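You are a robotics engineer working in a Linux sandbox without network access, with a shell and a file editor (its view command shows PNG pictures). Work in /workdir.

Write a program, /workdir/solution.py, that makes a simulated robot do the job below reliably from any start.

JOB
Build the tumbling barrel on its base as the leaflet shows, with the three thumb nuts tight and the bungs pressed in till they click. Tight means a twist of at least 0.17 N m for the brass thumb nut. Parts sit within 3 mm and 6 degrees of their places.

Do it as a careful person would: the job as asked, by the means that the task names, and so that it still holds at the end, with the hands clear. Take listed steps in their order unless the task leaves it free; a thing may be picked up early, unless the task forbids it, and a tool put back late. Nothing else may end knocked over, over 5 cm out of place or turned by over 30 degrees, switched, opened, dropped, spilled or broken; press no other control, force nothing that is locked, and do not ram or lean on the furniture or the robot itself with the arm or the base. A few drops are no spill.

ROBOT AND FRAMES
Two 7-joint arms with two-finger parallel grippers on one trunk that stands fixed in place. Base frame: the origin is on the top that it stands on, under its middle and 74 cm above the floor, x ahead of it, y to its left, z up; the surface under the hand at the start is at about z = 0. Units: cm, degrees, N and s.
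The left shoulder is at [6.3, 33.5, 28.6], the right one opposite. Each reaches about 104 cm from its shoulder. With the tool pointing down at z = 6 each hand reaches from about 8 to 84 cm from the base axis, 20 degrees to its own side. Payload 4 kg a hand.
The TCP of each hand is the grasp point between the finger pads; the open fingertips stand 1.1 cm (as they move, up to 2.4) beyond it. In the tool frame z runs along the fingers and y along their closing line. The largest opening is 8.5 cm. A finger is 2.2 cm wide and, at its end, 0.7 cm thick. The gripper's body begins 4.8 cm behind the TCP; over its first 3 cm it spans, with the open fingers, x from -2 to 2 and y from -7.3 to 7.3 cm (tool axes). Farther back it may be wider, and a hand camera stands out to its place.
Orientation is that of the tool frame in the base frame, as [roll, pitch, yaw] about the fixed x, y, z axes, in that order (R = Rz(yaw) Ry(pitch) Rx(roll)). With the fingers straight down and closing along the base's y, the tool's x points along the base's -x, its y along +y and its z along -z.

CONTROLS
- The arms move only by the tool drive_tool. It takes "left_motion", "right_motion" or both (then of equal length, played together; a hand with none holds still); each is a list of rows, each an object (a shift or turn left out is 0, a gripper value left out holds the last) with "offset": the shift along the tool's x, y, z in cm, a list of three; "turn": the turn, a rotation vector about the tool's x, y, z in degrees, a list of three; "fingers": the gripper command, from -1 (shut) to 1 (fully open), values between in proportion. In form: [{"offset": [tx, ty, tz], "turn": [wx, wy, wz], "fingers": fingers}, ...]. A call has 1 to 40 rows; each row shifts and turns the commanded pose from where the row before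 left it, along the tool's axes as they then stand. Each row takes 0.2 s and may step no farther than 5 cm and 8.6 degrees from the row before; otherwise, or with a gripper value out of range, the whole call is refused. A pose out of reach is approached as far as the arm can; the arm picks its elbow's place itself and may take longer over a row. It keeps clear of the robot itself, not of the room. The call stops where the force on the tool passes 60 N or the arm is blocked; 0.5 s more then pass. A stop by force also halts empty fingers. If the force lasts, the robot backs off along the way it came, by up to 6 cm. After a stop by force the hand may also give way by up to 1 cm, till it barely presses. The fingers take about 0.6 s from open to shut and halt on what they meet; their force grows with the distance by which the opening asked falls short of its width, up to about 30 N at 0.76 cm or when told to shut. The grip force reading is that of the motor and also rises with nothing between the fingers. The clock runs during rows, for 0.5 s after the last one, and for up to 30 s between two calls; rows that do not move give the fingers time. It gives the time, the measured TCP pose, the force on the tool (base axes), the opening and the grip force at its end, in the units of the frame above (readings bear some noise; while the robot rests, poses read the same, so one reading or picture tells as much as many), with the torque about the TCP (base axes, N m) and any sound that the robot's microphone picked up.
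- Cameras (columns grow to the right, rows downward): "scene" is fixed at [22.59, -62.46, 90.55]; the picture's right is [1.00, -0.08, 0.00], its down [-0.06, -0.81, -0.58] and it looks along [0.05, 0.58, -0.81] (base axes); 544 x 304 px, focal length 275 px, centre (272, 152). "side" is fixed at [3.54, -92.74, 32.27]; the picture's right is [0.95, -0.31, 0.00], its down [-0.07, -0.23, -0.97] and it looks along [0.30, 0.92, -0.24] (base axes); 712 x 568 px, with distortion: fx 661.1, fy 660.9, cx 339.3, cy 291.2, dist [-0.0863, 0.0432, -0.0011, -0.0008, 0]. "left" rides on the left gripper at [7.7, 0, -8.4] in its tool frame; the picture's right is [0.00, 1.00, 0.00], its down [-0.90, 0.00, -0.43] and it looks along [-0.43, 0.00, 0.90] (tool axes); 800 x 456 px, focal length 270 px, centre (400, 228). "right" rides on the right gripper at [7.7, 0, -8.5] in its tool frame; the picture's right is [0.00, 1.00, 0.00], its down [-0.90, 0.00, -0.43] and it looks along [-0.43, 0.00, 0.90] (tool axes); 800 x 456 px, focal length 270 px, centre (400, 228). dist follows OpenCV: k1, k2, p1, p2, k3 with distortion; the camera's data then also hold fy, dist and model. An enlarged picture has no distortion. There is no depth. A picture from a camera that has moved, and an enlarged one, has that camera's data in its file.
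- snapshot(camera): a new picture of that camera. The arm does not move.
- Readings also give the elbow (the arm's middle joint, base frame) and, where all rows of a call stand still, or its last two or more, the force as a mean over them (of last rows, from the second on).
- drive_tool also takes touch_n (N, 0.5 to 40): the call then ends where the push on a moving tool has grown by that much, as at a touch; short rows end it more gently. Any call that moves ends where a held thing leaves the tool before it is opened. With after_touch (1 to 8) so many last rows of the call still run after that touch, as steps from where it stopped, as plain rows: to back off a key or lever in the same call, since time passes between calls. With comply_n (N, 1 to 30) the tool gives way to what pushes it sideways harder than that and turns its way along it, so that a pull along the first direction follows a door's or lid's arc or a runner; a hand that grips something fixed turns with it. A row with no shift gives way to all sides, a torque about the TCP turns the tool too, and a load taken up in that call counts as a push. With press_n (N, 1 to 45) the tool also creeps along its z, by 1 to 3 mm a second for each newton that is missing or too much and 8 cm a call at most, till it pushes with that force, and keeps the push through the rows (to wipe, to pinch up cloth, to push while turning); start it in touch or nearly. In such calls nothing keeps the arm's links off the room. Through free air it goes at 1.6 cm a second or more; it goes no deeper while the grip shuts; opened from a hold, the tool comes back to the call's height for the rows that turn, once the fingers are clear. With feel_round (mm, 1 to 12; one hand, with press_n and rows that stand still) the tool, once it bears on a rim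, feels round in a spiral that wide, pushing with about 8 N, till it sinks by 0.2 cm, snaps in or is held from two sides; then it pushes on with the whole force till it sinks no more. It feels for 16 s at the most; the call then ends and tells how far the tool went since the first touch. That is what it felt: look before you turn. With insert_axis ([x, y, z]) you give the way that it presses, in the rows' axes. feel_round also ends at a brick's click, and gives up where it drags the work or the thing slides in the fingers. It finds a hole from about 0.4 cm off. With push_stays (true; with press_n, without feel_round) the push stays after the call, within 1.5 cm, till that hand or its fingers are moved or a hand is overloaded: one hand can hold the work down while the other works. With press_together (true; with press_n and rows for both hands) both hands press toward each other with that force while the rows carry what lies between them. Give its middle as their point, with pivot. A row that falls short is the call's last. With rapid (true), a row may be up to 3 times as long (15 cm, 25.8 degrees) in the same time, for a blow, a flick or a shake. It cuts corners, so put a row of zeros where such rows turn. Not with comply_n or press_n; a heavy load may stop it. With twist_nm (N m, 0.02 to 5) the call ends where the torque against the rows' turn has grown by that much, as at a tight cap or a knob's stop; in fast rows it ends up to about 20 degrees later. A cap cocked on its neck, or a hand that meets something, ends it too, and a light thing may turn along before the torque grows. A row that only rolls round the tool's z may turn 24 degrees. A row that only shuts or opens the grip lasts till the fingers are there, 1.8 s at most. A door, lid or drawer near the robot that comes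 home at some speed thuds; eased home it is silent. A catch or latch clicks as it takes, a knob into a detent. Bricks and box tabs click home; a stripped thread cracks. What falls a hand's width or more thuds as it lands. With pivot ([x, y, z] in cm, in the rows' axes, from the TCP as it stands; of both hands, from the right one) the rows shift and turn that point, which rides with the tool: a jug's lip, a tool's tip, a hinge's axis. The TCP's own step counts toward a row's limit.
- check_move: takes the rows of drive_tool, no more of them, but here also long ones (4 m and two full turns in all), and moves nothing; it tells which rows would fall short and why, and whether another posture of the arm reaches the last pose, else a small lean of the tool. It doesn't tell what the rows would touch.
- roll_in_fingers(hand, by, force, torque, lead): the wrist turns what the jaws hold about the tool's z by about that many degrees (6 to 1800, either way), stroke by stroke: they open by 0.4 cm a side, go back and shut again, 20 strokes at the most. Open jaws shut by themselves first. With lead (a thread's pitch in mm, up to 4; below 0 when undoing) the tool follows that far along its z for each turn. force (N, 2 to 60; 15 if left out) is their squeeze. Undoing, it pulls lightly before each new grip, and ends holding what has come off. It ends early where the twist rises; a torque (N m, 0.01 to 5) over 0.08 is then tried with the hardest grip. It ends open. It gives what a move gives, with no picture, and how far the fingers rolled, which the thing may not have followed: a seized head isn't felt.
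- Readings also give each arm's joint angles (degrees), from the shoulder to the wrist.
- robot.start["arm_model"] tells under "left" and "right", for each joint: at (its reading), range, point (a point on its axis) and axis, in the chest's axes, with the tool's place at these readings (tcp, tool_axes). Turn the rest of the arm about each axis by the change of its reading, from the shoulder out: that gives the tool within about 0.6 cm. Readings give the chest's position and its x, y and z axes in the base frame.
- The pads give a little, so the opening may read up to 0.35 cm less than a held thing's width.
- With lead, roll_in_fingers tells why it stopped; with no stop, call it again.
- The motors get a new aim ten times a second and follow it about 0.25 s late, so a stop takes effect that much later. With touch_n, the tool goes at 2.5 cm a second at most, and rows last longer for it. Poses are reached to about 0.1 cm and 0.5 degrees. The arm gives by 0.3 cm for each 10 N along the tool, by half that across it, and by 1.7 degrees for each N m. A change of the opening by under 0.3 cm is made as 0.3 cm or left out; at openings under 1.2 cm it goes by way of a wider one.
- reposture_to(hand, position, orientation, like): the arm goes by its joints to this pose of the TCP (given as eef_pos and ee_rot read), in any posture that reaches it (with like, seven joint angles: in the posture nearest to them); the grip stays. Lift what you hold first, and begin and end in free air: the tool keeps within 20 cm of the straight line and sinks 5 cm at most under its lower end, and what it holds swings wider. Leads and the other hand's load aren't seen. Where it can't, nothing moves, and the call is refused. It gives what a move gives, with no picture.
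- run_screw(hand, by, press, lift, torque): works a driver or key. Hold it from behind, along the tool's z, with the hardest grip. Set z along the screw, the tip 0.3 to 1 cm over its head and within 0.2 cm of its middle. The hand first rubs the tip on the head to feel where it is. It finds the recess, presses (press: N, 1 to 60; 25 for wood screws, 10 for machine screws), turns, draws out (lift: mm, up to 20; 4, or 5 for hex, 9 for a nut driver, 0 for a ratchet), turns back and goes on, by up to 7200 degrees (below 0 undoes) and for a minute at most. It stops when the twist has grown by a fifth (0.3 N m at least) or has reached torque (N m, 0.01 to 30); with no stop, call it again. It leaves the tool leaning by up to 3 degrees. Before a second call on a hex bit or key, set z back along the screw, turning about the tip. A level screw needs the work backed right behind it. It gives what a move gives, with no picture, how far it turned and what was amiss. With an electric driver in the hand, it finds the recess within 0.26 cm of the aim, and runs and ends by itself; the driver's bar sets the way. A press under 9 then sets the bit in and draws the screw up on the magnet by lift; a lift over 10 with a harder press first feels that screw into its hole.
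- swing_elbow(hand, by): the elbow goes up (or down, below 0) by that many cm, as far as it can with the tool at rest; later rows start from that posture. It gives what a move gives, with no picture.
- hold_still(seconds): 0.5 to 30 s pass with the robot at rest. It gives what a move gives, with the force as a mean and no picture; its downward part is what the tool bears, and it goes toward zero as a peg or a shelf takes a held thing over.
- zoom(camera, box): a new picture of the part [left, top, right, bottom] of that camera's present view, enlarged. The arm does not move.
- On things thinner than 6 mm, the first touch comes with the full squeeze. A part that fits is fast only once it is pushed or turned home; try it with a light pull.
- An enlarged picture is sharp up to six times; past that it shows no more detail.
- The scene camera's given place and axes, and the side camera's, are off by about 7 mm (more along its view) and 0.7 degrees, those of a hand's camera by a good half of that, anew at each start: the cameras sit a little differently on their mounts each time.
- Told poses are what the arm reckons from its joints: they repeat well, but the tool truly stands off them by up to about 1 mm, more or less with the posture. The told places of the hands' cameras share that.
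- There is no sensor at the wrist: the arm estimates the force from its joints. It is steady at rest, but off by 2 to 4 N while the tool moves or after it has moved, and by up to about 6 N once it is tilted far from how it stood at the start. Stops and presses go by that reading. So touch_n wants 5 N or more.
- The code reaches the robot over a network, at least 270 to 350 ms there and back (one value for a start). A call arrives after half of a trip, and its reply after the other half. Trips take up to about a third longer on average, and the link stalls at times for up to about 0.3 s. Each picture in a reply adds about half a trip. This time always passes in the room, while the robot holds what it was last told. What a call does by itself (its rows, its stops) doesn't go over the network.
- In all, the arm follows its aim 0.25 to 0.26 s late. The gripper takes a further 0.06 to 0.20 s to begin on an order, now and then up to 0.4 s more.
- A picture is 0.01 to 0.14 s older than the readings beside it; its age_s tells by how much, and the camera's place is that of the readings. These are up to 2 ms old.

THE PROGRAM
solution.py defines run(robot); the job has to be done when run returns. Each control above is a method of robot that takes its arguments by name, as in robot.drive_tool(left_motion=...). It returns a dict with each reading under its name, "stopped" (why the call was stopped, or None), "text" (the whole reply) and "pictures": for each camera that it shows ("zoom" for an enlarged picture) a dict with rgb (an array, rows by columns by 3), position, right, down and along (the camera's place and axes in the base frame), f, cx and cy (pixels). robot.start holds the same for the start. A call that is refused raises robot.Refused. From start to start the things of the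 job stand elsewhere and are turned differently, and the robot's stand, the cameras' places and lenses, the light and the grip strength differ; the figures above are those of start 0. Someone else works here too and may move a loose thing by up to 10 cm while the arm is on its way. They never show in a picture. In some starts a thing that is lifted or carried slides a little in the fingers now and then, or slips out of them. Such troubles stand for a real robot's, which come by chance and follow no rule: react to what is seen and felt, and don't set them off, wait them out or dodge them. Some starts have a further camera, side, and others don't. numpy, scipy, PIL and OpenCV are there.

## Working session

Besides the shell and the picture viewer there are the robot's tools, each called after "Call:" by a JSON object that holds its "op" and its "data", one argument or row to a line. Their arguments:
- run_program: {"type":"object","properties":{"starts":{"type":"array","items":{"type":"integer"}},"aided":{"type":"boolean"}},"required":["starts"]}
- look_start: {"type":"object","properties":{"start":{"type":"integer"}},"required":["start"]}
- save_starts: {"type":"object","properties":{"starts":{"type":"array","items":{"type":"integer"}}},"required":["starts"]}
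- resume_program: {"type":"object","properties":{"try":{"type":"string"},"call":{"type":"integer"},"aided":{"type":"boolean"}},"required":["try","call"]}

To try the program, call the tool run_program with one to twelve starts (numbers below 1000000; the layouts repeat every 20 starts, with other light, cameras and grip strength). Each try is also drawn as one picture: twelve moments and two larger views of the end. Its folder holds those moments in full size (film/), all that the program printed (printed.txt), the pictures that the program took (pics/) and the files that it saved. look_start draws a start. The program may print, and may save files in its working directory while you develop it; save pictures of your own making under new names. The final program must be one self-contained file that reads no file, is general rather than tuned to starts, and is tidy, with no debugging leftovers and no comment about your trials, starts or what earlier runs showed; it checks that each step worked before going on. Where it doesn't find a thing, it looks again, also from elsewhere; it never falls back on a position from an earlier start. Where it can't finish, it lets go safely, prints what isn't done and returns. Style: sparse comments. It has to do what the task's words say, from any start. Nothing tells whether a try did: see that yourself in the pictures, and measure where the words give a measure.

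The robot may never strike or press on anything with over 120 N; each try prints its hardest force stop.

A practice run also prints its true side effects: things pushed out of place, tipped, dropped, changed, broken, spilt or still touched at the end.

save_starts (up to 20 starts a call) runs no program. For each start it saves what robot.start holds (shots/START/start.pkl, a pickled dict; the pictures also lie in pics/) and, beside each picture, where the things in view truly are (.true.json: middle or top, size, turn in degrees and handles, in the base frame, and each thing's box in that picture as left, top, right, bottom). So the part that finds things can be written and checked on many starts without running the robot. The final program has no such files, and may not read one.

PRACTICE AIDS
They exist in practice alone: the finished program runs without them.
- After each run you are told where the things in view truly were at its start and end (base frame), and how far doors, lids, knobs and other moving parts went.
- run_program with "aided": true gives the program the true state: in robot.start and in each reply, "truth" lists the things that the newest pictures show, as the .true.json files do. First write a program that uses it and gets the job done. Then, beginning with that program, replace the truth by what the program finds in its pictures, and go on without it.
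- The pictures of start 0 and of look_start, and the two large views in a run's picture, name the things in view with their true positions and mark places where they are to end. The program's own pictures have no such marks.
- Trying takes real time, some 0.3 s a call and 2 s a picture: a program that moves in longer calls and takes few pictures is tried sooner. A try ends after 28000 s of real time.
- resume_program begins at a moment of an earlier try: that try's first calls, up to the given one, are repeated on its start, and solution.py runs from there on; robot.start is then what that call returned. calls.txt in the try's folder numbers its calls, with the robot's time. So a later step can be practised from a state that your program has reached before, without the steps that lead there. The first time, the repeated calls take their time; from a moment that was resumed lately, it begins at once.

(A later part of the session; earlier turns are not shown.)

```bash
cd /workdir && ls && wc -l dev/src/*.py dev/*.py && ls runs | tail -20
```

```text
__pycache__
bak
dev
mk.sh
pics
runs
shots
solution.py
start0
tmp
    96 dev/src/a_math.py
   158 dev/src/b_arm.py
   206 dev/src/c_shapes.py
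   214 dev/src/d_view.py
   446 dev/src/e_job.py
    33 dev/cal1.py
   102 dev/core0.py
    52 dev/data.py
    81 dev/dbg.py
    31 dev/e1.py
    29 dev/e10.py
    32 dev/e2.py
    28 dev/e3.py
    15 dev/e4.py
    51 dev/e5.py
    23 dev/e6.py
    30 dev/e7.py
    24 dev/e8.py
    18 dev/e9.py
    12 dev/e_head.py
    23 dev/geo1.py
    35 dev/geo2.py
    82 dev/geo3.py
    19 dev/geo4.py
    21 dev/k1.py
    43 dev/lib0.py
   128 dev/mock.py
     1 dev/model14.py
    14 dev/t1.py
    15 dev/t2.py
    38 dev/t3.py
    23 dev/t4.py
    23 dev/t5.py
    33 dev/t6.py
    31 dev/t7.py
    14 dev/t8.py
    25 dev/util.py
    33 dev/x1.py
   103 dev/x2.py
    85 dev/x3.py
    89 dev/x4.py
  2559 total
019_start0
020_start51
020_start54
020_start55
020_start56
021_start51
021_start54
021_start55
021_start56
mock_1
mock_10
mock_11
mock_13
mock_14
mock_16
mock_2
mock_3
mock_5
mock_7
mock_9
```

```bash
cd /workdir && cat dev/src/a_math.py dev/src/b_arm.py
```

```text
"""Builds the tumbling barrel on its base. Units: cm, degrees, N."""
from functools import cached_property, lru_cache
from itertools import islice, product

import cv2
import numpy as np
from scipy.ndimage import gaussian_filter1d
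from scipy.optimize import least_squares
from scipy.spatial.transform import Rotation

UP = np.array([0.0, 0.0, 1.0])


class Trouble(Exception):
    """The job can't go on."""


class Setback(Exception):
    """A step went wrong and may be tried again."""


# ---------------------------------------------------------------- poses (4 x 4)

def shift(x=0.0, y=0.0, z=0.0):
    T = np.eye(4)
    T[:3, 3] = x, y, z
    return T


def turn(vector):
    T = np.eye(4)
    T[:3, :3] = cv2.Rodrigues(np.radians(np.asarray(vector, float)))[0]
    return T


def rx(angle):
    return turn([angle, 0, 0])


def ry(angle):
    return turn([0, angle, 0])


def rz(angle):
    return turn([0, 0, angle])


def inverse(T):
    return np.linalg.inv(T)


def apply(T, points):
    return np.asarray(points) @ T[:3, :3].T + T[:3, 3]


def rotation(T):
    return np.degrees(Rotation.from_matrix(T[:3, :3]).as_rotvec())


def placed(point, T):
    T = T.copy()
    T[:3, 3] = point
    return T


def raised(T, z):
    return placed([T[0, 3], T[1, 3], z], T)


def wrap(angle):
    return (angle + 180) % 360 - 180


def unit(angle):
    return np.array([np.cos(np.radians(angle)), np.sin(np.radians(angle)), 0.0])


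def heading(vector):
    return np.degrees(np.arctan2(vector[1], vector[0]))


def norm(vector):
    return np.linalg.norm(vector, axis=-1)


def apart(A, B):
    return norm(A[:2, 3] - B[:2, 3])


def lean(T):
    return np.degrees(np.arccos(np.clip(T[2, 2], -1, 1)))


def down(yaw, pitch=0.0):
    """Fingers down, the camera's side toward yaw; pitch swings the fingers to that side."""
    return rz(yaw) @ rx(180) @ ry(pitch)


# ---------------------------------------------------------------- arms

MOUNT = shift(7.70, 0, -8.485) @ rz(90) @ rx(-25.5)
FOCAL, CENTRE = 270.5, np.array([400.0, 228.0])
TIP = 2.43
WIDE = 8.5


class Arm:
    def __init__(self, robot, name):
        self.robot, self.name = robot, name
        self.error, self.wood, self.load = np.eye(4), None, None
        self.read_model(robot.start['arm_model'][name], np.array(robot.start['chest position']))
        self.read(robot.start)
        self.aim = self.T
        outward = 55 * np.sign(self.shoulder[1])
        self.home = shift(*(self.shoulder + 44 * unit(outward) + 7 * UP)) @ down(outward)

    def read_model(self, model, chest):
        """Straightens the told arm to get its shoulder, link lengths and joint senses."""
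        T, axes, points = np.eye(4), [], []
        for axis, point, angle in zip(np.array(model['axis']), np.array(model['point']), model['at']):
            axes.append(T[:3, :3] @ axis)
            points.append(apply(T, point) + chest)
            T = T @ shift(*point) @ turn(-angle * axis / norm(axis)) @ shift(*-point)
        self.sense = np.sign([axis[1 if i % 2 else 2] for i, axis in enumerate(axes)])
        self.flange = np.eye(4)
        self.flange[:3, :3] = np.round(T[:3, :3] @ np.array(model['tool_axes']).T)
        self.shoulder = np.array([points[0][0], points[0][1], points[1][2]])
        self.links = np.diff([points[1][2], points[3][2], points[5][2], (apply(T, model['tcp']) + chest)[2]])
        self.limit = np.array(model['range'])[:, 1]

    def joints(self, T):
        """Joint angles for a tool pose with the elbow up, or None."""
        upper, fore, hand = self.links
        wrist = T[:3, 3] - hand * T[:3, 2] - self.shoulder
        span = norm(wrist)
        bend = (span ** 2 - upper ** 2 - fore ** 2) / (2 * upper * fore)
        if abs(bend) >= 1:
            return None
        q1, q4 = heading(wrist), np.degrees(np.arccos(bend))
        q2 = np.degrees(np.arccos(wrist[2] / span) - np.arccos((span ** 2 + upper ** 2 - fore ** 2) / (2 * span * upper)))
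        rest = (rz(q1) @ ry(q2 + q4)).T @ T @ self.flange.T
        q5, q6 = heading(rest[:, 2]), lean(rest)
        if abs(q5) > 90:
            q5, q6 = wrap(q5 + 180), -q6
        q7 = heading(((rz(q5) @ ry(q6)).T @ rest)[:, 0])
        return np.array([q1, q2, 0, q4, q5, q6, q7]) * self.sense

    def strain(self, T):
        """How awkward a tool pose is; infinite out of reach."""
        q = self.joints(T)
        if q is None or q[3] < 12 or np.any(abs(q) > self.limit - [30, 5, 0, 2.5, 5, 4, 0]):
            return np.inf
        return (max(0, abs(q[6]) - 80) / 40) ** 2 + max(0, q[3] - 137) / 4 + (max(0, 50 - q[3]) / 12) ** 2 + (q[4] / 70) ** 2

    def read(self, reply):
        self.reply = reply
        self.T = shift(*reply[self.name + '_eef_pos'])
        self.T[:3, :3] = Rotation.from_euler('xyz', reply[self.name + '_ee_rot'], degrees=True).as_matrix()
        self.q = np.array(reply[self.name + '_joint angles'])
        self.opening = reply[self.name + '_opening']

    def drive(self, way, opening=None, step=4.8, **options):
        """Leads the commanded pose through the poses of way; False if it was stopped."""
        rows, last, free = [], self.aim, True
        for T in way:
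            move = inverse(last) @ T
            count = int(max(1, np.ceil(norm(move[:3, 3]) / step), np.ceil(norm(rotation(move)) / 8.4)))
            spin = rotation(move) / count
            rows += [{'offset': (turn(-i * spin)[:3, :3] @ move[:3, 3] / count).tolist(), 'turn': spin.tolist()}
                     for i in range(count)]
            last = T
        if opening is not None:
            rows[0]['fingers'] = float(np.clip(opening / 4.26 - 1, -1, 1))
        while rows and free:
            self.read(self.robot.drive_tool(**{self.name + '_motion': rows[:40]}, **options))
            rows, free = rows[40:], not self.reply['stopped'] and 'out of reach' not in self.reply['text']
        if 'as far along as the tool got' in self.reply['text']:
            self.aim = raised(last, self.T[2, 3])
        else:
            self.aim = last if free else self.T
        if self.load and self.opening < self.load.kind.width / 2:
            raise Setback('it slipped out of the fingers')
        return free

    def arrived(self, T, within=0.22):
        miss = inverse(self.T) @ T
        return norm(miss[:3, 3]) < within and norm(rotation(miss)) < 4 * within

    def go(self, *way, **options):
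        """A move through free air."""
        free = self.drive(way, **options)
        if free and not self.arrived(way[-1]):
            self.aim = self.T
            free = self.drive(way[-1:]) and self.arrived(way[-1], 0.6)
        if not free:
            raise Setback('the arm was held up')

    def step(self, T, view, **options):
        """From where the view was taken to T: up before sideways, sideways before down."""
        T = T @ inverse(view.tool) @ self.aim
        corner = raised(T, self.aim[2, 3]) if T[2, 3] < self.aim[2, 3] else raised(self.aim, T[2, 3])
        return self.drive([corner, T], step=0.5, **options)

    def grip(self, opening):
        self.drive([self.aim], opening=opening)

    def roll(self, angle):
        """Screws on the nut between the fingers; True once it is tight."""
        self.read(self.robot.roll_in_fingers(hand=self.name, by=angle, force=15, torque=0.25, lead=1.0))
        self.aim = self.T
        return 'rose to the torque' in self.reply['text']

    def polar(self, T):
        """Azimuth and radius round the shoulder, height, wrist turn and lean of a tool pose."""
        radial = T[:3, 3] - self.shoulder
        local = rz(-heading(radial)) @ placed([0, 0, 0], T)
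        axis = np.cross(-UP, local[:3, 2])
        tilt = axis / max(norm(axis), 1e-9) * (180 - lean(local))
        return np.r_[heading(radial), norm(radial[:2]), T[2, 3], heading((turn(-tilt) @ local)[:, 0]), tilt]

    def way(self, T, height, bulge=0):
        """From above the hand to above T, round the shoulder and without winding the wrist past its end."""
        first, last = (self.polar(raised(end, max(height, end[2, 3]))) for end in (self.aim, T))
        wound = -self.q[6] * self.sense[6]
        first[3] = wound + wrap(first[3] - wound)
        change = last - first
        count = int(max(norm([np.radians(change[0]) * max(first[1], last[1]), abs(change[1]) + 3 * abs(bulge), change[2]]) / 4.5,
                        norm([abs(change[0] + change[3]), *change[4:]]) / 7.8)) + 2
        steps = np.linspace(first, last, count)
        steps[:, 1] += bulge * np.sin(np.linspace(0, np.pi, count))
        return [raised(shift(*(self.shoulder + radius * unit(azimuth))), z) @ rz(azimuth) @ turn(tilt) @ down(wrist)
                for azimuth, radius, z, wrist, *tilt in steps]

    def twisted(self):
        q = self.joints(self.T)
        return q is not None and max(abs(wrap(self.q - q))[[0, 2, 6]]) > 40

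    def reposture(self):
        T = self.aim
        self.read(self.robot.reposture_to(
            hand=self.name, position=T[:3, 3].tolist(), like=self.joints(self.T).tolist(),
            orientation=Rotation.from_matrix(T[:3, :3]).as_euler('xyz', degrees=True).tolist()))
        self.aim = T if self.arrived(T) else self.T

    def picture(self, points=None):
        """The whole view, or one enlarged to show the points."""
        if points is None:
            return View(self, self.robot.snapshot(camera=self.name)['pictures'][self.name])
        seen = apply(inverse(self.T @ MOUNT @ self.error), points)
        pixels = np.clip(CENTRE + FOCAL * seen[:, :2] / np.maximum(seen[:, 2:], 1e-3), 0, 2 * CENTRE)
        half = CENTRE * np.clip(np.max((np.ptp(pixels, axis=0) / 2 + 10) / CENTRE), 1 / 5, 1)
        middle = np.clip((pixels.min(0) + pixels.max(0)) / 2, half, 2 * CENTRE - half)
        box = np.clip(np.r_[middle - half, middle + half], 0, np.r_[2 * CENTRE, 2 * CENTRE])
        return View(self, self.robot.zoom(camera=self.name, box=box.tolist())['pictures']['zoom'])
```

```bash
cd /workdir && cat dev/src/c_shapes.py
```

```text
# ---------------------------------------------------------------- shapes

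def polygon(apothem, sides=36, first=0.0, at=(0, 0, 0)):
    reach = apothem / np.cos(np.pi / sides)
    return np.array([at + reach * unit(first + 360 * (i + 0.5) / sides) for i in range(sides)])[:, :2]


def oblong(x0, x1, y0, y1):
    return [(x0, y0), (x1, y0), (x1, y1), (x0, y1)]


def edge(a, b, face, other, sharp=True):
    """Samples of an edge: point, direction, the normals of both faces, and whether it shows face-on too."""
    a, b = np.array(a, float), np.array(b, float)
    count = 8 if sharp else int(norm(b - a)) + 2
    return [np.r_[a + (b - a) * (i + 0.5) / count, (b - a) / norm(b - a), face, other, sharp] for i in range(count)]


def ring(radius, z, face=UP, at=(0, 0, 0), upright=True):
    return [np.r_[at + radius * unit(angle) + z * UP, unit(angle + 90), face, unit(angle) if upright else face, True]
            for angle in np.arange(0, 360, 15 if radius < 3 else 5)]


def hole(radius, z, at=(0, 0, 0), face=UP):
    return ring(radius, z, face, at, upright=False)


def wall(a, b):
    """Where a black wall of the base, facing to the right of a-b, meets the bright floor."""
    face = np.cross(b - a, UP) / norm(b - a)
    return edge(a + 0.8 * UP, b + 0.8 * UP, face, face) + edge(a + 2.2 * UP, b + 2.2 * UP, face, UP, False) * 2


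class Solid:
    """An upright convex prism."""

    def __init__(self, outline, low, high):
        self.outline, self.low, self.high = np.array(outline, float), low, high
        sides = np.roll(self.outline, -1, 0) - self.outline
        normals = sides[:, ::-1] * [1, -1] / norm(sides)[:, None]
        self.normals = np.r_[np.c_[normals, np.zeros(len(normals))], [UP, -UP]]
        self.depths = np.r_[np.sum(normals * self.outline, 1), high, -low]
        self.corners = np.array([[*corner, z] for z in (low, high) for corner in self.outline])

    def beyond(self, points):
        return points @ self.normals.T - self.depths

    def edges(self):
        (low, high), faces, found = np.split(self.corners, 2), self.normals[:-2], []
        for i in range(len(faces)):
            found += edge(low[i], high[i], faces[i - 1], faces[i], len(faces) < 9)
            if len(faces) < 9:
                found += edge(low[i - 1], low[i], faces[i - 1], -UP) + edge(high[i - 1], high[i], faces[i - 1], UP)
        return found


class Cylinder(Solid):
    def __init__(self, radius, low, high, at=(0, 0, 0)):
        super().__init__(polygon(radius, at=at), low, high)
        self.rims = ring(radius, low, -UP, at) + ring(radius, high, UP, at)

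    def edges(self):
        return super().edges() + self.rims


class Kind:
    """A sort of thing, standing on its origin. The fingertips take a part at the height tip, where it is width
    wide. It meets its seat entry above its place. hues bounds its red-green and green-blue against the bench's."""

    def __init__(self, name, solids, width=0.0, tip=0.0, entry=1.4, symmetry=360, yaws=(0,), hues=None, marks=(), plain=False):
        self.name, self.solids, self.width, self.tip, self.entry = name, solids, width, tip, entry
        self.turns, self.yaws, self.hues = range(0, 360, symmetry), yaws, hues
        self.corners = np.concatenate([solid.corners for solid in solids])
        self.height, self.radius = self.corners[:, 2].max(), norm(self.corners[:, :2]).max()
        self.edges = np.array([*marks, *([] if plain else sum((solid.edges() for solid in solids), []))])

    def grasp(self, yaw, pitch):
        cos, sin, _ = unit(pitch)
        return shift(z=self.tip + cos + 0.8 * abs(sin)) @ down(yaw, pitch) @ shift(z=1 - TIP)


class Thing:
    def __init__(self, kind, T):
        self.kind, self.T, self.doubted = kind, T, False

    def at(self, height=0.5):
        return apply(self.T, height * self.kind.height * UP)

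    def corners(self):
        return apply(self.T, self.kind.corners)

    def distance(self, points):
        """From the points to the thing, counting all that lies under it as solid."""
        local = apply(inverse(self.T), points)
        if self.T[2, 2] > 0.9:
            local = local[(norm(local[:, :2]) < self.kind.radius + 3) & (local[:, 2] < self.kind.height + 3)]
        return min(solid.beyond(local)[:, solid.normals @ self.T[2, :3] > -0.5].max(1).min(initial=3.0)
                   for solid in self.kind.solids)

    def hides(self, eye, points):
        local, hidden = apply(inverse(self.T), np.r_[[eye], points]), np.zeros(len(points), bool)
        for solid in self.kind.solids:
            depths = solid.beyond(local) + 0.02
            start, end = depths[0], depths[1:]
            open_ = ~((start > 0) & (end > 0)).any(1)
            crossing = start / (start - end[open_] + 1e-12)
            hidden[open_] |= (np.where(start > 0, crossing, 0).max(1) < np.where(end[open_] > 0, crossing, 1).min(1))
        return hidden


def base_kind():
    solids, marks = [Cylinder(9.7, 0, 0.8), Solid(polygon(1.13, 6, 30), 0.8, 2.2)], ring(9.7, 0.8)
    for angle in range(0, 360, 60):
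        out, side = unit(angle), unit(angle + 90)
        solids.append(Solid([(r * out + s * r * side / 3 ** 0.5)[:2] for r, s in ((4.77, -1), (6.5, -1), (6.5, 1), (4.77, 1))], 0.8, 2.2))
        marks += wall(6.5 * out - 3.5 * side, 6.5 * out + 3.5 * side) + wall(4.77 * out + 1.9 * side, 4.77 * out - 1.9 * side)
    for angle in THIRDS:
        out, side = -unit(angle), 0.58 * unit(angle - 90)
        solids += [Solid([(r * out + s * side)[:2] for r, s in ((1, -1), (5.2, -1), (5.2, 1), (1, 1))], 0.8, 2.2),
                   Cylinder(0.3, 0.8, 12.4, -8.5 * out)]
        marks += wall(1.6 * out - side, 4.6 * out - side) + wall(4.6 * out + side, 1.6 * out + side)
        marks += hole(0.22, 12.4, -8.5 * out)[::3]
    return Kind('base', solids, symmetry=120, marks=marks, plain=True)


def leaflet_lines():
    """The rim of the sloping leaflet and the rules between its rows; y is up."""
    up, face, side = unit(60), unit(150), UP
    lines = [(s * up + z * side, s * up + (z + 14) * side) for s in (0.5, 9.8, 18.8, 31) for z in (-21, -7, 7)]
    lines += [(s * up + z * side, (s + 7.5) * up + z * side) for s in (1, 8.5, 16, 23.5) for z in (-21, 21)]
    return sum((edge(a, b, face, face) for a, b in lines), [])


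THIRDS = (90, 210, 330)
AXLE = Kind('axle', [Solid(polygon(0.8, 6, 30), 0.15, 13.85), Solid(polygon(0.65, 6, 30), 0, 14)], 1.6, 8.5, symmetry=60)
VANE = Kind('vane', [Solid(oblong(-2, 2, -0.25, 0.25), 0.03, 9.8)], 0.5, 6.0, symmetry=180)
STAVE = Kind('stave', [Solid([(-2.94, -0.4), (2.94, -0.4), (3.4, 0.4), (-3.4, 0.4)], 0, 10)], 0.8, 8.5, yaws=(0, 180))
TUBE = Kind('tube', [Cylinder(0.7, 0.03, 10)], 1.4, 5.2, 11.6, 15)
PLATE = Kind('plate', [Solid(polygon(6.45, 6), 0, 0.8), Cylinder(9.7, 0.8, 1.6), Cylinder(1.7, 1.6, 3.8)],
             3.4, 1.75, 4.8, 120, range(90, 210, 15), ((-2, -0.3), (-0.33, 0.3)),
             sum((hole(0.45, 1.6, 8.5 * unit(angle)) + hole(1.05, 1.6, 3.6 * unit(angle)) for angle in THIRDS), []))
NUT = Kind('nut', [Cylinder(0.7, 0, 0.45), Cylinder(1.25, 0.45, 1.5)], 2.5, 0.5, 0.8, 15, hues=((-0.25, 0.3), (0.2, 3)),
           marks=hole(0.4, 1.5) + hole(0.4, 0, face=-UP))
BUNG = Kind('bung', [Cylinder(1.05, 0, 0.7), Cylinder(1.35, 0.7, 1.0), Cylinder(0.8, 1.0, 2.4)], 1.6, 1.18, 0.7, 15,
            hues=((0.22, 0), (2, 3)))
BASE = base_kind()
ROD = Kind('rod', [Cylinder(0.3, 9, 12.3), Cylinder(0.22, 12.3, 12.4)])
LEAFLET = Kind('leaflet', [Solid([(0, 0), (19.5, 0), (15.6, 27)], -21, 21)], plain=True, marks=leaflet_lines())
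FITTINGS = Kind('fittings', [Solid(oblong(8.7, 13, -38.7, -12), 0, 0.4), Solid(oblong(37.8, 60, -90, 90), 0, 90)], plain=True)
COLUMN = Kind('column', [Cylinder(4.8, 0, 36)])
BENCH = (-41, -59), (37, 47)

# Where the parts stand in the rack, and where they go on the base.
STOCK = ([(AXLE, shift(7.5, 9.5, 0.6) @ rz(90))] + [(VANE, shift(x, 9.5, 0.6) @ rz(90)) for x in (-1, -5.5, -10)]
         + [(STAVE, shift(x, 0, 0.6) @ rz(-90)) for x in (10, 6, 2, -2, -6, -10)]
         + [(TUBE, shift(x, 16.4, 0.6)) for x in (7, 0, -7)])
STEPS = [(AXLE, [shift(z=0.8)]),
         (VANE, [rz(angle) @ shift(3.24, 0, 0.8) for angle in (30, 150, 270)]),
         (STAVE, [rz(angle - 90) @ shift(0, 5.6, 0.8) for angle in (0, 60, 120)]),
         (STAVE, [rz(angle - 90) @ shift(0, 5.6, 0.8) for angle in (180, 240, 300)]),
         (TUBE, [rz(angle) @ shift(8.5, 0, 0.8) for angle in THIRDS]),
         (PLATE, [shift(z=10.0)]),
         (NUT, [rz(angle) @ shift(8.5, 0, 11.6) for angle in THIRDS]),
         (BUNG, [rz(angle) @ shift(3.6, 0, 10.9) for angle in THIRDS])]


def holder(kind, T):
    x, y = abs(kind.corners[:, :2]).max(0) + 0.45
    return Solid(apply(T, np.c_[oblong(-x, x, -y, y), np.zeros(4)])[:, :2], 0.6, 2.6)


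RACK = Kind('rack', [Solid(oblong(-12.7, 12.7, -4.8, 18.8), 0, 0.6)] + [holder(kind, T) for kind, T in STOCK])
STOCKED = Kind('stocked rack', RACK.solids + [Solid(apply(T, np.c_[kind.solids[0].outline, 0 * kind.solids[0].outline[:, 0]])[:, :2],
                                                    0.6, 0.6 + kind.height) for kind, T in STOCK], plain=True,
               marks=RACK.solids[0].edges() + [np.r_[apply(T, row[:3]), (row[3:12].reshape(3, 3) @ T[:3, :3].T).ravel(), row[12]]
                                               for kind, T in STOCK for row in kind.edges[::2] if row[2] > 2.2])
BASE_TOPS = np.r_[BASE.edges[BASE.edges[:, 2] == 2.2][::2], hole(9.7, 0.8)[::2]]
RACK_TOPS = STOCKED.edges[abs(STOCKED.edges[:, 2] - 10.5) < 0.15]


@lru_cache(64)
def hand_points(opening):
    """Points on the skin of the gripper, its camera and the wrist, in the tool frame."""
    h, points = opening / 2, []
    outline = [(1.1, h, TIP), (1.1, h + 0.7, TIP), (1.1, h + 0.7, 1.8), (0.8, h + 1.35, 1.7), (0.8, h + 1.35, -0.3),
               (1.35, h + 3.2, -2.1), (1.35, 6.4 + h / 4, -6.4), (1.95, 6.4 + h / 4, -8.3), (1.95, 3.75, -10)]
    for a, b in zip(np.array(outline), np.array(outline[1:])):
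        for point in np.linspace(a, b, int(norm(b - a) / 0.7) + 2):
            points += [point * [x, y, 1] for x in (-1, 0, 1) for y in (-1, 1)]
    points += [(x, y * h, z) for x in (-1.1, 1.1) for y in (-1, 1) for z in (-1.3, -0.4, 0.5, 1.4)]
    points += [(x, y, -4.8) for x in (-1.95, 0, 1.95) for y in np.linspace(-5, 5, 11)]
    for x0, x1, y, z in ((-3.75, 3.75, 3.75, -7.5), (-5.5, -3.2, 2.5, -8.3), (3.7, 9.9, 1.4, -8.0), (3.7, 9.9, 1.4, -11.9),
                         (0, 7.9, 4.7, -14)):
        points += [(u, v, z) for u in np.linspace(x0, x1, 8) for v in np.linspace(-y, y, 7)]
    points += [4.6 * unit(angle) - z * UP for angle in range(0, 360, 30) for z in range(13, 35, 3)]
    return np.array(points, float)


def fingers(tool, opening):
    """Both fingers as things that hide part of a picture."""
    h = opening / 2 + 0.07 if opening > 0.3 else -0.1
    kind = Kind('finger', [Solid(oblong(h, h + 1.4, -1.5, TIP + 0.1), -1.2, 1.2),
                           Solid([(h, -1.3), (h / 3 + 0.5, -7), (7 + h / 4, -7), (h + 3.4, -1.8), (h + 1.5, 0)], -1.9, 1.9)], plain=True)
    return [Thing(kind, tool @ rz(side) @ rx(90)) for side in (90, -90)]
```

```bash
cd /workdir && cat dev/src/d_view.py
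```

```text
# ---------------------------------------------------------------- pictures

WAYS = 12


class View:
    def __init__(self, arm, picture):
        self.arm, self.rgb = arm, np.asarray(picture['rgb'], np.float32)
        self.size = np.array(self.rgb.shape[1::-1])
        self.f, self.centre = picture['f'], np.array([picture['cx'], picture['cy']]) - 0.5
        self.told = shift(*picture['position'])
        self.told[:3, :3] = Rotation.from_matrix(np.array([picture['right'], picture['down'], picture['along']]).T).as_matrix()
        self.tool = self.told @ inverse(MOUNT)
        self.fingers = fingers(self.tool, arm.opening)
        self.tone = np.log(self.rgb + 25)

    @property
    def camera(self):
        return self.told @ self.arm.error

    def project(self, points, camera=None):
        seen = apply(inverse(self.camera if camera is None else camera), points)
        return self.centre + self.f * seen[..., :2] / np.maximum(seen[..., 2:], 1e-3)

    def cast(self, pixels, z):
        """Where the rays through these pixels are at the height z."""
        eye = self.camera[:3, 3]
        rays = np.insert((pixels - self.centre) / self.f, 2, 1, -1) @ self.camera[:3, :3].T
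        return eye + rays * ((z - eye[2]) / np.minimum(rays[..., 2], -1e-3))[..., None]

    def inside(self, pixels):
        return np.all((pixels > 4) & (pixels < self.size - 5), -1)

    def shows(self, points, things=()):
        shown = self.inside(self.project(points))
        for thing in [*self.fingers, *things]:
            shown[shown] = ~thing.hides(self.camera[:3, 3], points[shown])
        return shown

    def outline(self, thing, others=()):
        """The visible samples of a thing's edges and their directions, in its own frame."""
        edges, eye = thing.kind.edges, apply(inverse(thing.T), self.camera[:3, 3])
        one, other = (np.sum(edges[:, i:i + 3] * (eye - edges[:, :3]), 1) > 0 for i in (6, 9))
        edges = edges[(one != other) | (one & (edges[:, 12] > 0))]
        edges = edges[self.shows(apply(thing.T, edges[:, :3]), {thing, *others})]
        return edges[:, :3], edges[:, 3:6]

    def across(self, points, directions):
        """The pixels of edge samples and the unit normals of the edges there."""
        pixels = self.project(points)
        along = self.project(points + 0.01 * directions) - pixels
        return pixels, along[..., ::-1] * [1, -1] / (norm(along)[..., None] + 1e-9)

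    @cached_property
    def hues(self):
        return -np.diff(np.log(cv2.GaussianBlur(self.rgb, (0, 0), 0.8) + 10))

    def hues_at(self, points):
        return self.hues[tuple(self.project(points).astype(int).T[::-1])]

    def patches(self, kind):
        """The middle pixel and the area of each patch that has the kind's colour."""
        mask = cv2.inRange(self.hues - self.arm.wood, *kind.hues)
        mask = cv2.morphologyEx(mask, cv2.MORPH_CLOSE, np.ones((3, 3), np.uint8))
        _, _, stats, middles = cv2.connectedComponentsWithStats(mask)
        return [(middle, area) for middle, area in zip(middles[1:], stats[1:, 4]) if area > 20]

    @cached_property
    def contours(self):
        """Edge pixels, and the direction across them in steps of 180 / WAYS degrees."""
        soft = cv2.GaussianBlur(self.tone, (0, 0), 1.0)
        gx, gy = cv2.Sobel(soft, -1, 1, 0) * 125, cv2.Sobel(soft, -1, 0, 1) * 125
        floor = max(9, 2.2 * np.median(np.hypot(gx, gy).max(2)))
        on = cv2.Canny(gx.astype(np.int16), gy.astype(np.int16), floor, 2 * floor, L2gradient=True) > 0
        return on, np.angle(np.sum((gx + 1j * gy) ** 2, 2)) * WAYS / (2 * np.pi)

    @cached_property
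    def gaps(self):
        return gap_maps(*self.contours)

    def gap(self, pixels, normals, maps=None):
        """How far the pixels are from an edge that runs their way."""
        way = np.round(np.arctan2(normals[..., 1], normals[..., 0]) * WAYS / np.pi).astype(int) % WAYS
        column, row = (np.clip(pixels[..., i] + 0.5, 0, self.size[i] - 1).astype(int) for i in (0, 1))
        return (self.gaps if maps is None else maps)[way, row, column]

    def nearest_edge(self, pixels, normals, slack):
        """The signed distance to the edge near each pixel, and how clear it is (0 to 1)."""
        steps = np.arange(-12, 12.1, 0.5)
        grid = (pixels[:, None, None] + normals[:, None, None] * steps[:, None, None]
                + normals[:, None, None, ::-1] * [1, -1] * np.arange(-2, 3)[:, None]).astype(np.float32)
        tones = cv2.remap(self.tone, grid.reshape(len(pixels), -1, 2), None, cv2.INTER_LINEAR, borderMode=cv2.BORDER_REPLICATE)
        slope = 2 * norm(gaussian_filter1d(tones.reshape(*grid.shape[:3], 3).mean(2), 2, 1, order=1))
        before, here, after = slope[:, :-2], slope[:, 1:-1], slope[:, 2:]
        clear = np.where((here > before) & (here >= after), here ** 2 / (here ** 2 + 0.025 ** 2), 0)
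        best = np.arange(len(pixels)), np.argmax(clear * here ** 0.3 * np.exp(-(steps[1:-1] / slack[:, None]) ** 2 / 8), 1)
        bend = np.minimum(before[best] - 2 * here[best] + after[best], -1e-6)
        return steps[1:-1][best[1]] + np.clip(0.25 * (before[best] - after[best]) / bend, -1, 1), clear[best]


def gap_maps(on, way):
    return np.array([cv2.distanceTransform(np.uint8(~on | (abs((way - i + WAYS / 2) % WAYS - WAYS / 2) > 1.1)), cv2.DIST_L2, 3)
                     for i in range(WAYS)])


def moves(points, pivot):
    """How the points shift with each cm and degree that the frame pivot moves: 6 x n x 3."""
    axes = pivot[:3, :3].T[:, None]
    return np.r_[axes + 0 * points, np.radians(np.cross(axes, points - pivot[:3, 3]))]


def moved(T, pivot, by):
    return pivot @ shift(*by[:3]) @ turn(by[3:]) @ inverse(pivot) @ T


def roam(thing, views, spread, others, pivot):
    """A random search, ever narrower, for the move that lays a thing's edges on those in the views."""
    random, tracks = np.random.default_rng(0), []
    for view in views:
        points, directions = view.outline(thing, others)
        points = apply(thing.T, points)
        pixels, normals = view.across(points, directions @ thing.T[:3, :3].T)
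        flow = (view.project(points + 0.01 * moves(points, pivot) * spread[:, None, None]) - pixels) * 100
        tracks.append((view, pixels, normals, flow))
    reach = np.median(np.concatenate([norm(norm(flow).T) for *_, flow in tracks] + [[1]]))
    trials = random.uniform(-1, 1, (2500, 6))
    for width in np.geomspace(0.25, min(0.06, 0.7 / reach), 7):
        score = sum(np.sum(1 / (1 + (view.gap(pixels + np.tensordot(trials, flow, 1), normals) / (1.2 + 0.4 * width * reach)) ** 2), 1)
                    for view, pixels, normals, flow in tracks) * (1 - 0.02 * np.sum(trials ** 2, 1))
        best = trials[np.argsort(-score)[:40]]
        trials = np.repeat(best, 15, 0) + random.normal(0, 1, (600, 6)) * random.uniform(0.2, 1, (600, 1)) * width
        trials = np.r_[best, trials + 0.6 * (random.permutation(trials) - random.permutation(trials)) * (random.random((600, 1)) < 0.4)]
        trials = np.clip(trials, -1.2, 1.2)
    return best[0] * spread


def fit(thing, views, spread, others=(), pivot=None):
    """The pose, within spread (cm and degrees in the frame pivot), at which a thing's edges meet those
    in the views, and the share of them that do."""
    pivot, spread = thing.T if pivot is None else pivot, np.array(spread, float)
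    others = [other for other in others if other is not thing]
    by, share = roam(thing, views, spread, others, pivot), 0.0
    for turn_ in range(6):
        T = moved(thing.T, pivot, by)
        if turn_ % 3 == 0:
            outlines = [(view, *view.outline(Thing(thing.kind, T), others)) for view in views]
        rows = []
        for view, points, directions in outlines:
            if len(points):
                points = apply(T, points)
                pixels, normals = view.across(points, directions @ T[:3, :3].T)
                slack = np.hypot(0.7, 0.025 * view.f / norm(points - view.camera[:3, 3]))
                miss, clear = view.nearest_edge(pixels, normals, slack)
                slopes = np.sum((view.project(points + 0.01 * moves(points, pivot)) - pixels) * normals, 2).T * 100
                rows.append(np.c_[slopes * spread / slack[:, None], miss / slack, clear])
        if sum(map(len, rows)) < 15:
            return thing.T, 0.0
        slopes, miss, clear = np.split(np.concatenate(rows), [6, 7], 1)
        weight = clear / (1 + (miss / 1.5) ** 2) ** 2
        by = by + spread * np.linalg.solve(slopes.T @ (weight * slopes) + 4 * np.eye(6), (slopes.T @ (weight * miss))[:, 0] - 4 * by / spread)
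        share = weight.mean()
    return moved(thing.T, pivot, by), share


def best_fit(kind, guesses, views, others, pivot=None):
    """The best fit from guesses (pose, spread, handicap) and its share of edges met."""
    fits = [(*fit(Thing(kind, T), views, spread, others, pivot), handicap) for T, spread, handicap in guesses]
    return max(fits, key=lambda found: found[1] - found[2])[:2]


def sweep(tops, views, yaws):
    """Lays edges that all lie at one height everywhere on the table; the pose that meets most edges in the views."""
    pitch, pad, corner, cells = 0.5, 70, np.array([5, -100]), (140, 320)
    grid = np.dstack([*(corner[:, None, None] + pitch * np.indices(cells)), np.full(cells, tops[:, 2].mean())])
    met, seen = np.zeros((WAYS, *cells), np.float32), np.full(cells, 0.3)
    for view in views:
        shown = view.shows(grid.reshape(-1, 3)).reshape(cells)
        slack = 0.7 * view.f / norm(grid[shown] - view.camera[:3, 3])
        seen += shown
        for way in range(WAYS):
            met[way, shown] += np.exp(-(view.gap(*view.across(grid[shown], unit(way * 180 / WAYS))) / slack) ** 2)
    met = np.pad((met - 0.7 * met.mean(0)) / seen, ((0, 0), (pad, pad), (pad, pad))).astype(np.float32)
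    found = []
    for yaw in yaws:
        spots = np.round(apply(rz(yaw), tops[:, :3])[:, :2] / pitch).astype(int) + pad
        ways = np.round((heading(tops[:, 3:6].T) + yaw) * WAYS / 180).astype(int) % WAYS
        score = sum(met[way, i:i + cells[0], j:j + cells[1]] for way, (i, j) in zip(ways, spots)) / len(tops)
        found.append((score.max(), yaw, *grid.reshape(-1, 3)[score.argmax(), :2]))
    score, yaw, x, y = max(found)
    return shift(x, y) @ rz(yaw), score


def calibrate(arm, views, base, others):
    """Finds how the camera truly sits on the hand, and the base, from views of the base. Returns the share of edges met."""
    marks, seen, shares = np.array([[*corner, 1.5] for corner in polygon(6, 6)]), [], []
    for view in views:
        T, _ = fit(base, [view], (1.8, 1.8, 0.7, 0.6, 0.6, 5), others)
        T, share = fit(Thing(BASE, T), [view], (0.1, 0.1, 0.3, 1, 1, 0.5), others)
        shares.append(share)
        seen.append(view.project(apply(T, marks)))

    def poses(x):
        return shift(*x[:3]) @ turn(x[3:6]), base.T @ shift(*x[6:8]) @ rz(x[8])

    def misses(x):
        error, T = poses(x)
        return np.r_[x / 4, np.ravel([(view.project(apply(T, marks), view.told @ error) - pixels) * (share > 0.5)
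                                      for view, pixels, share in zip(views, seen, shares)])]

    found = least_squares(misses, np.zeros(9), loss='soft_l1')
    arm.error, base.T = poses(found.x)
    return shares, np.abs(found.fun[9:]).mean()
```

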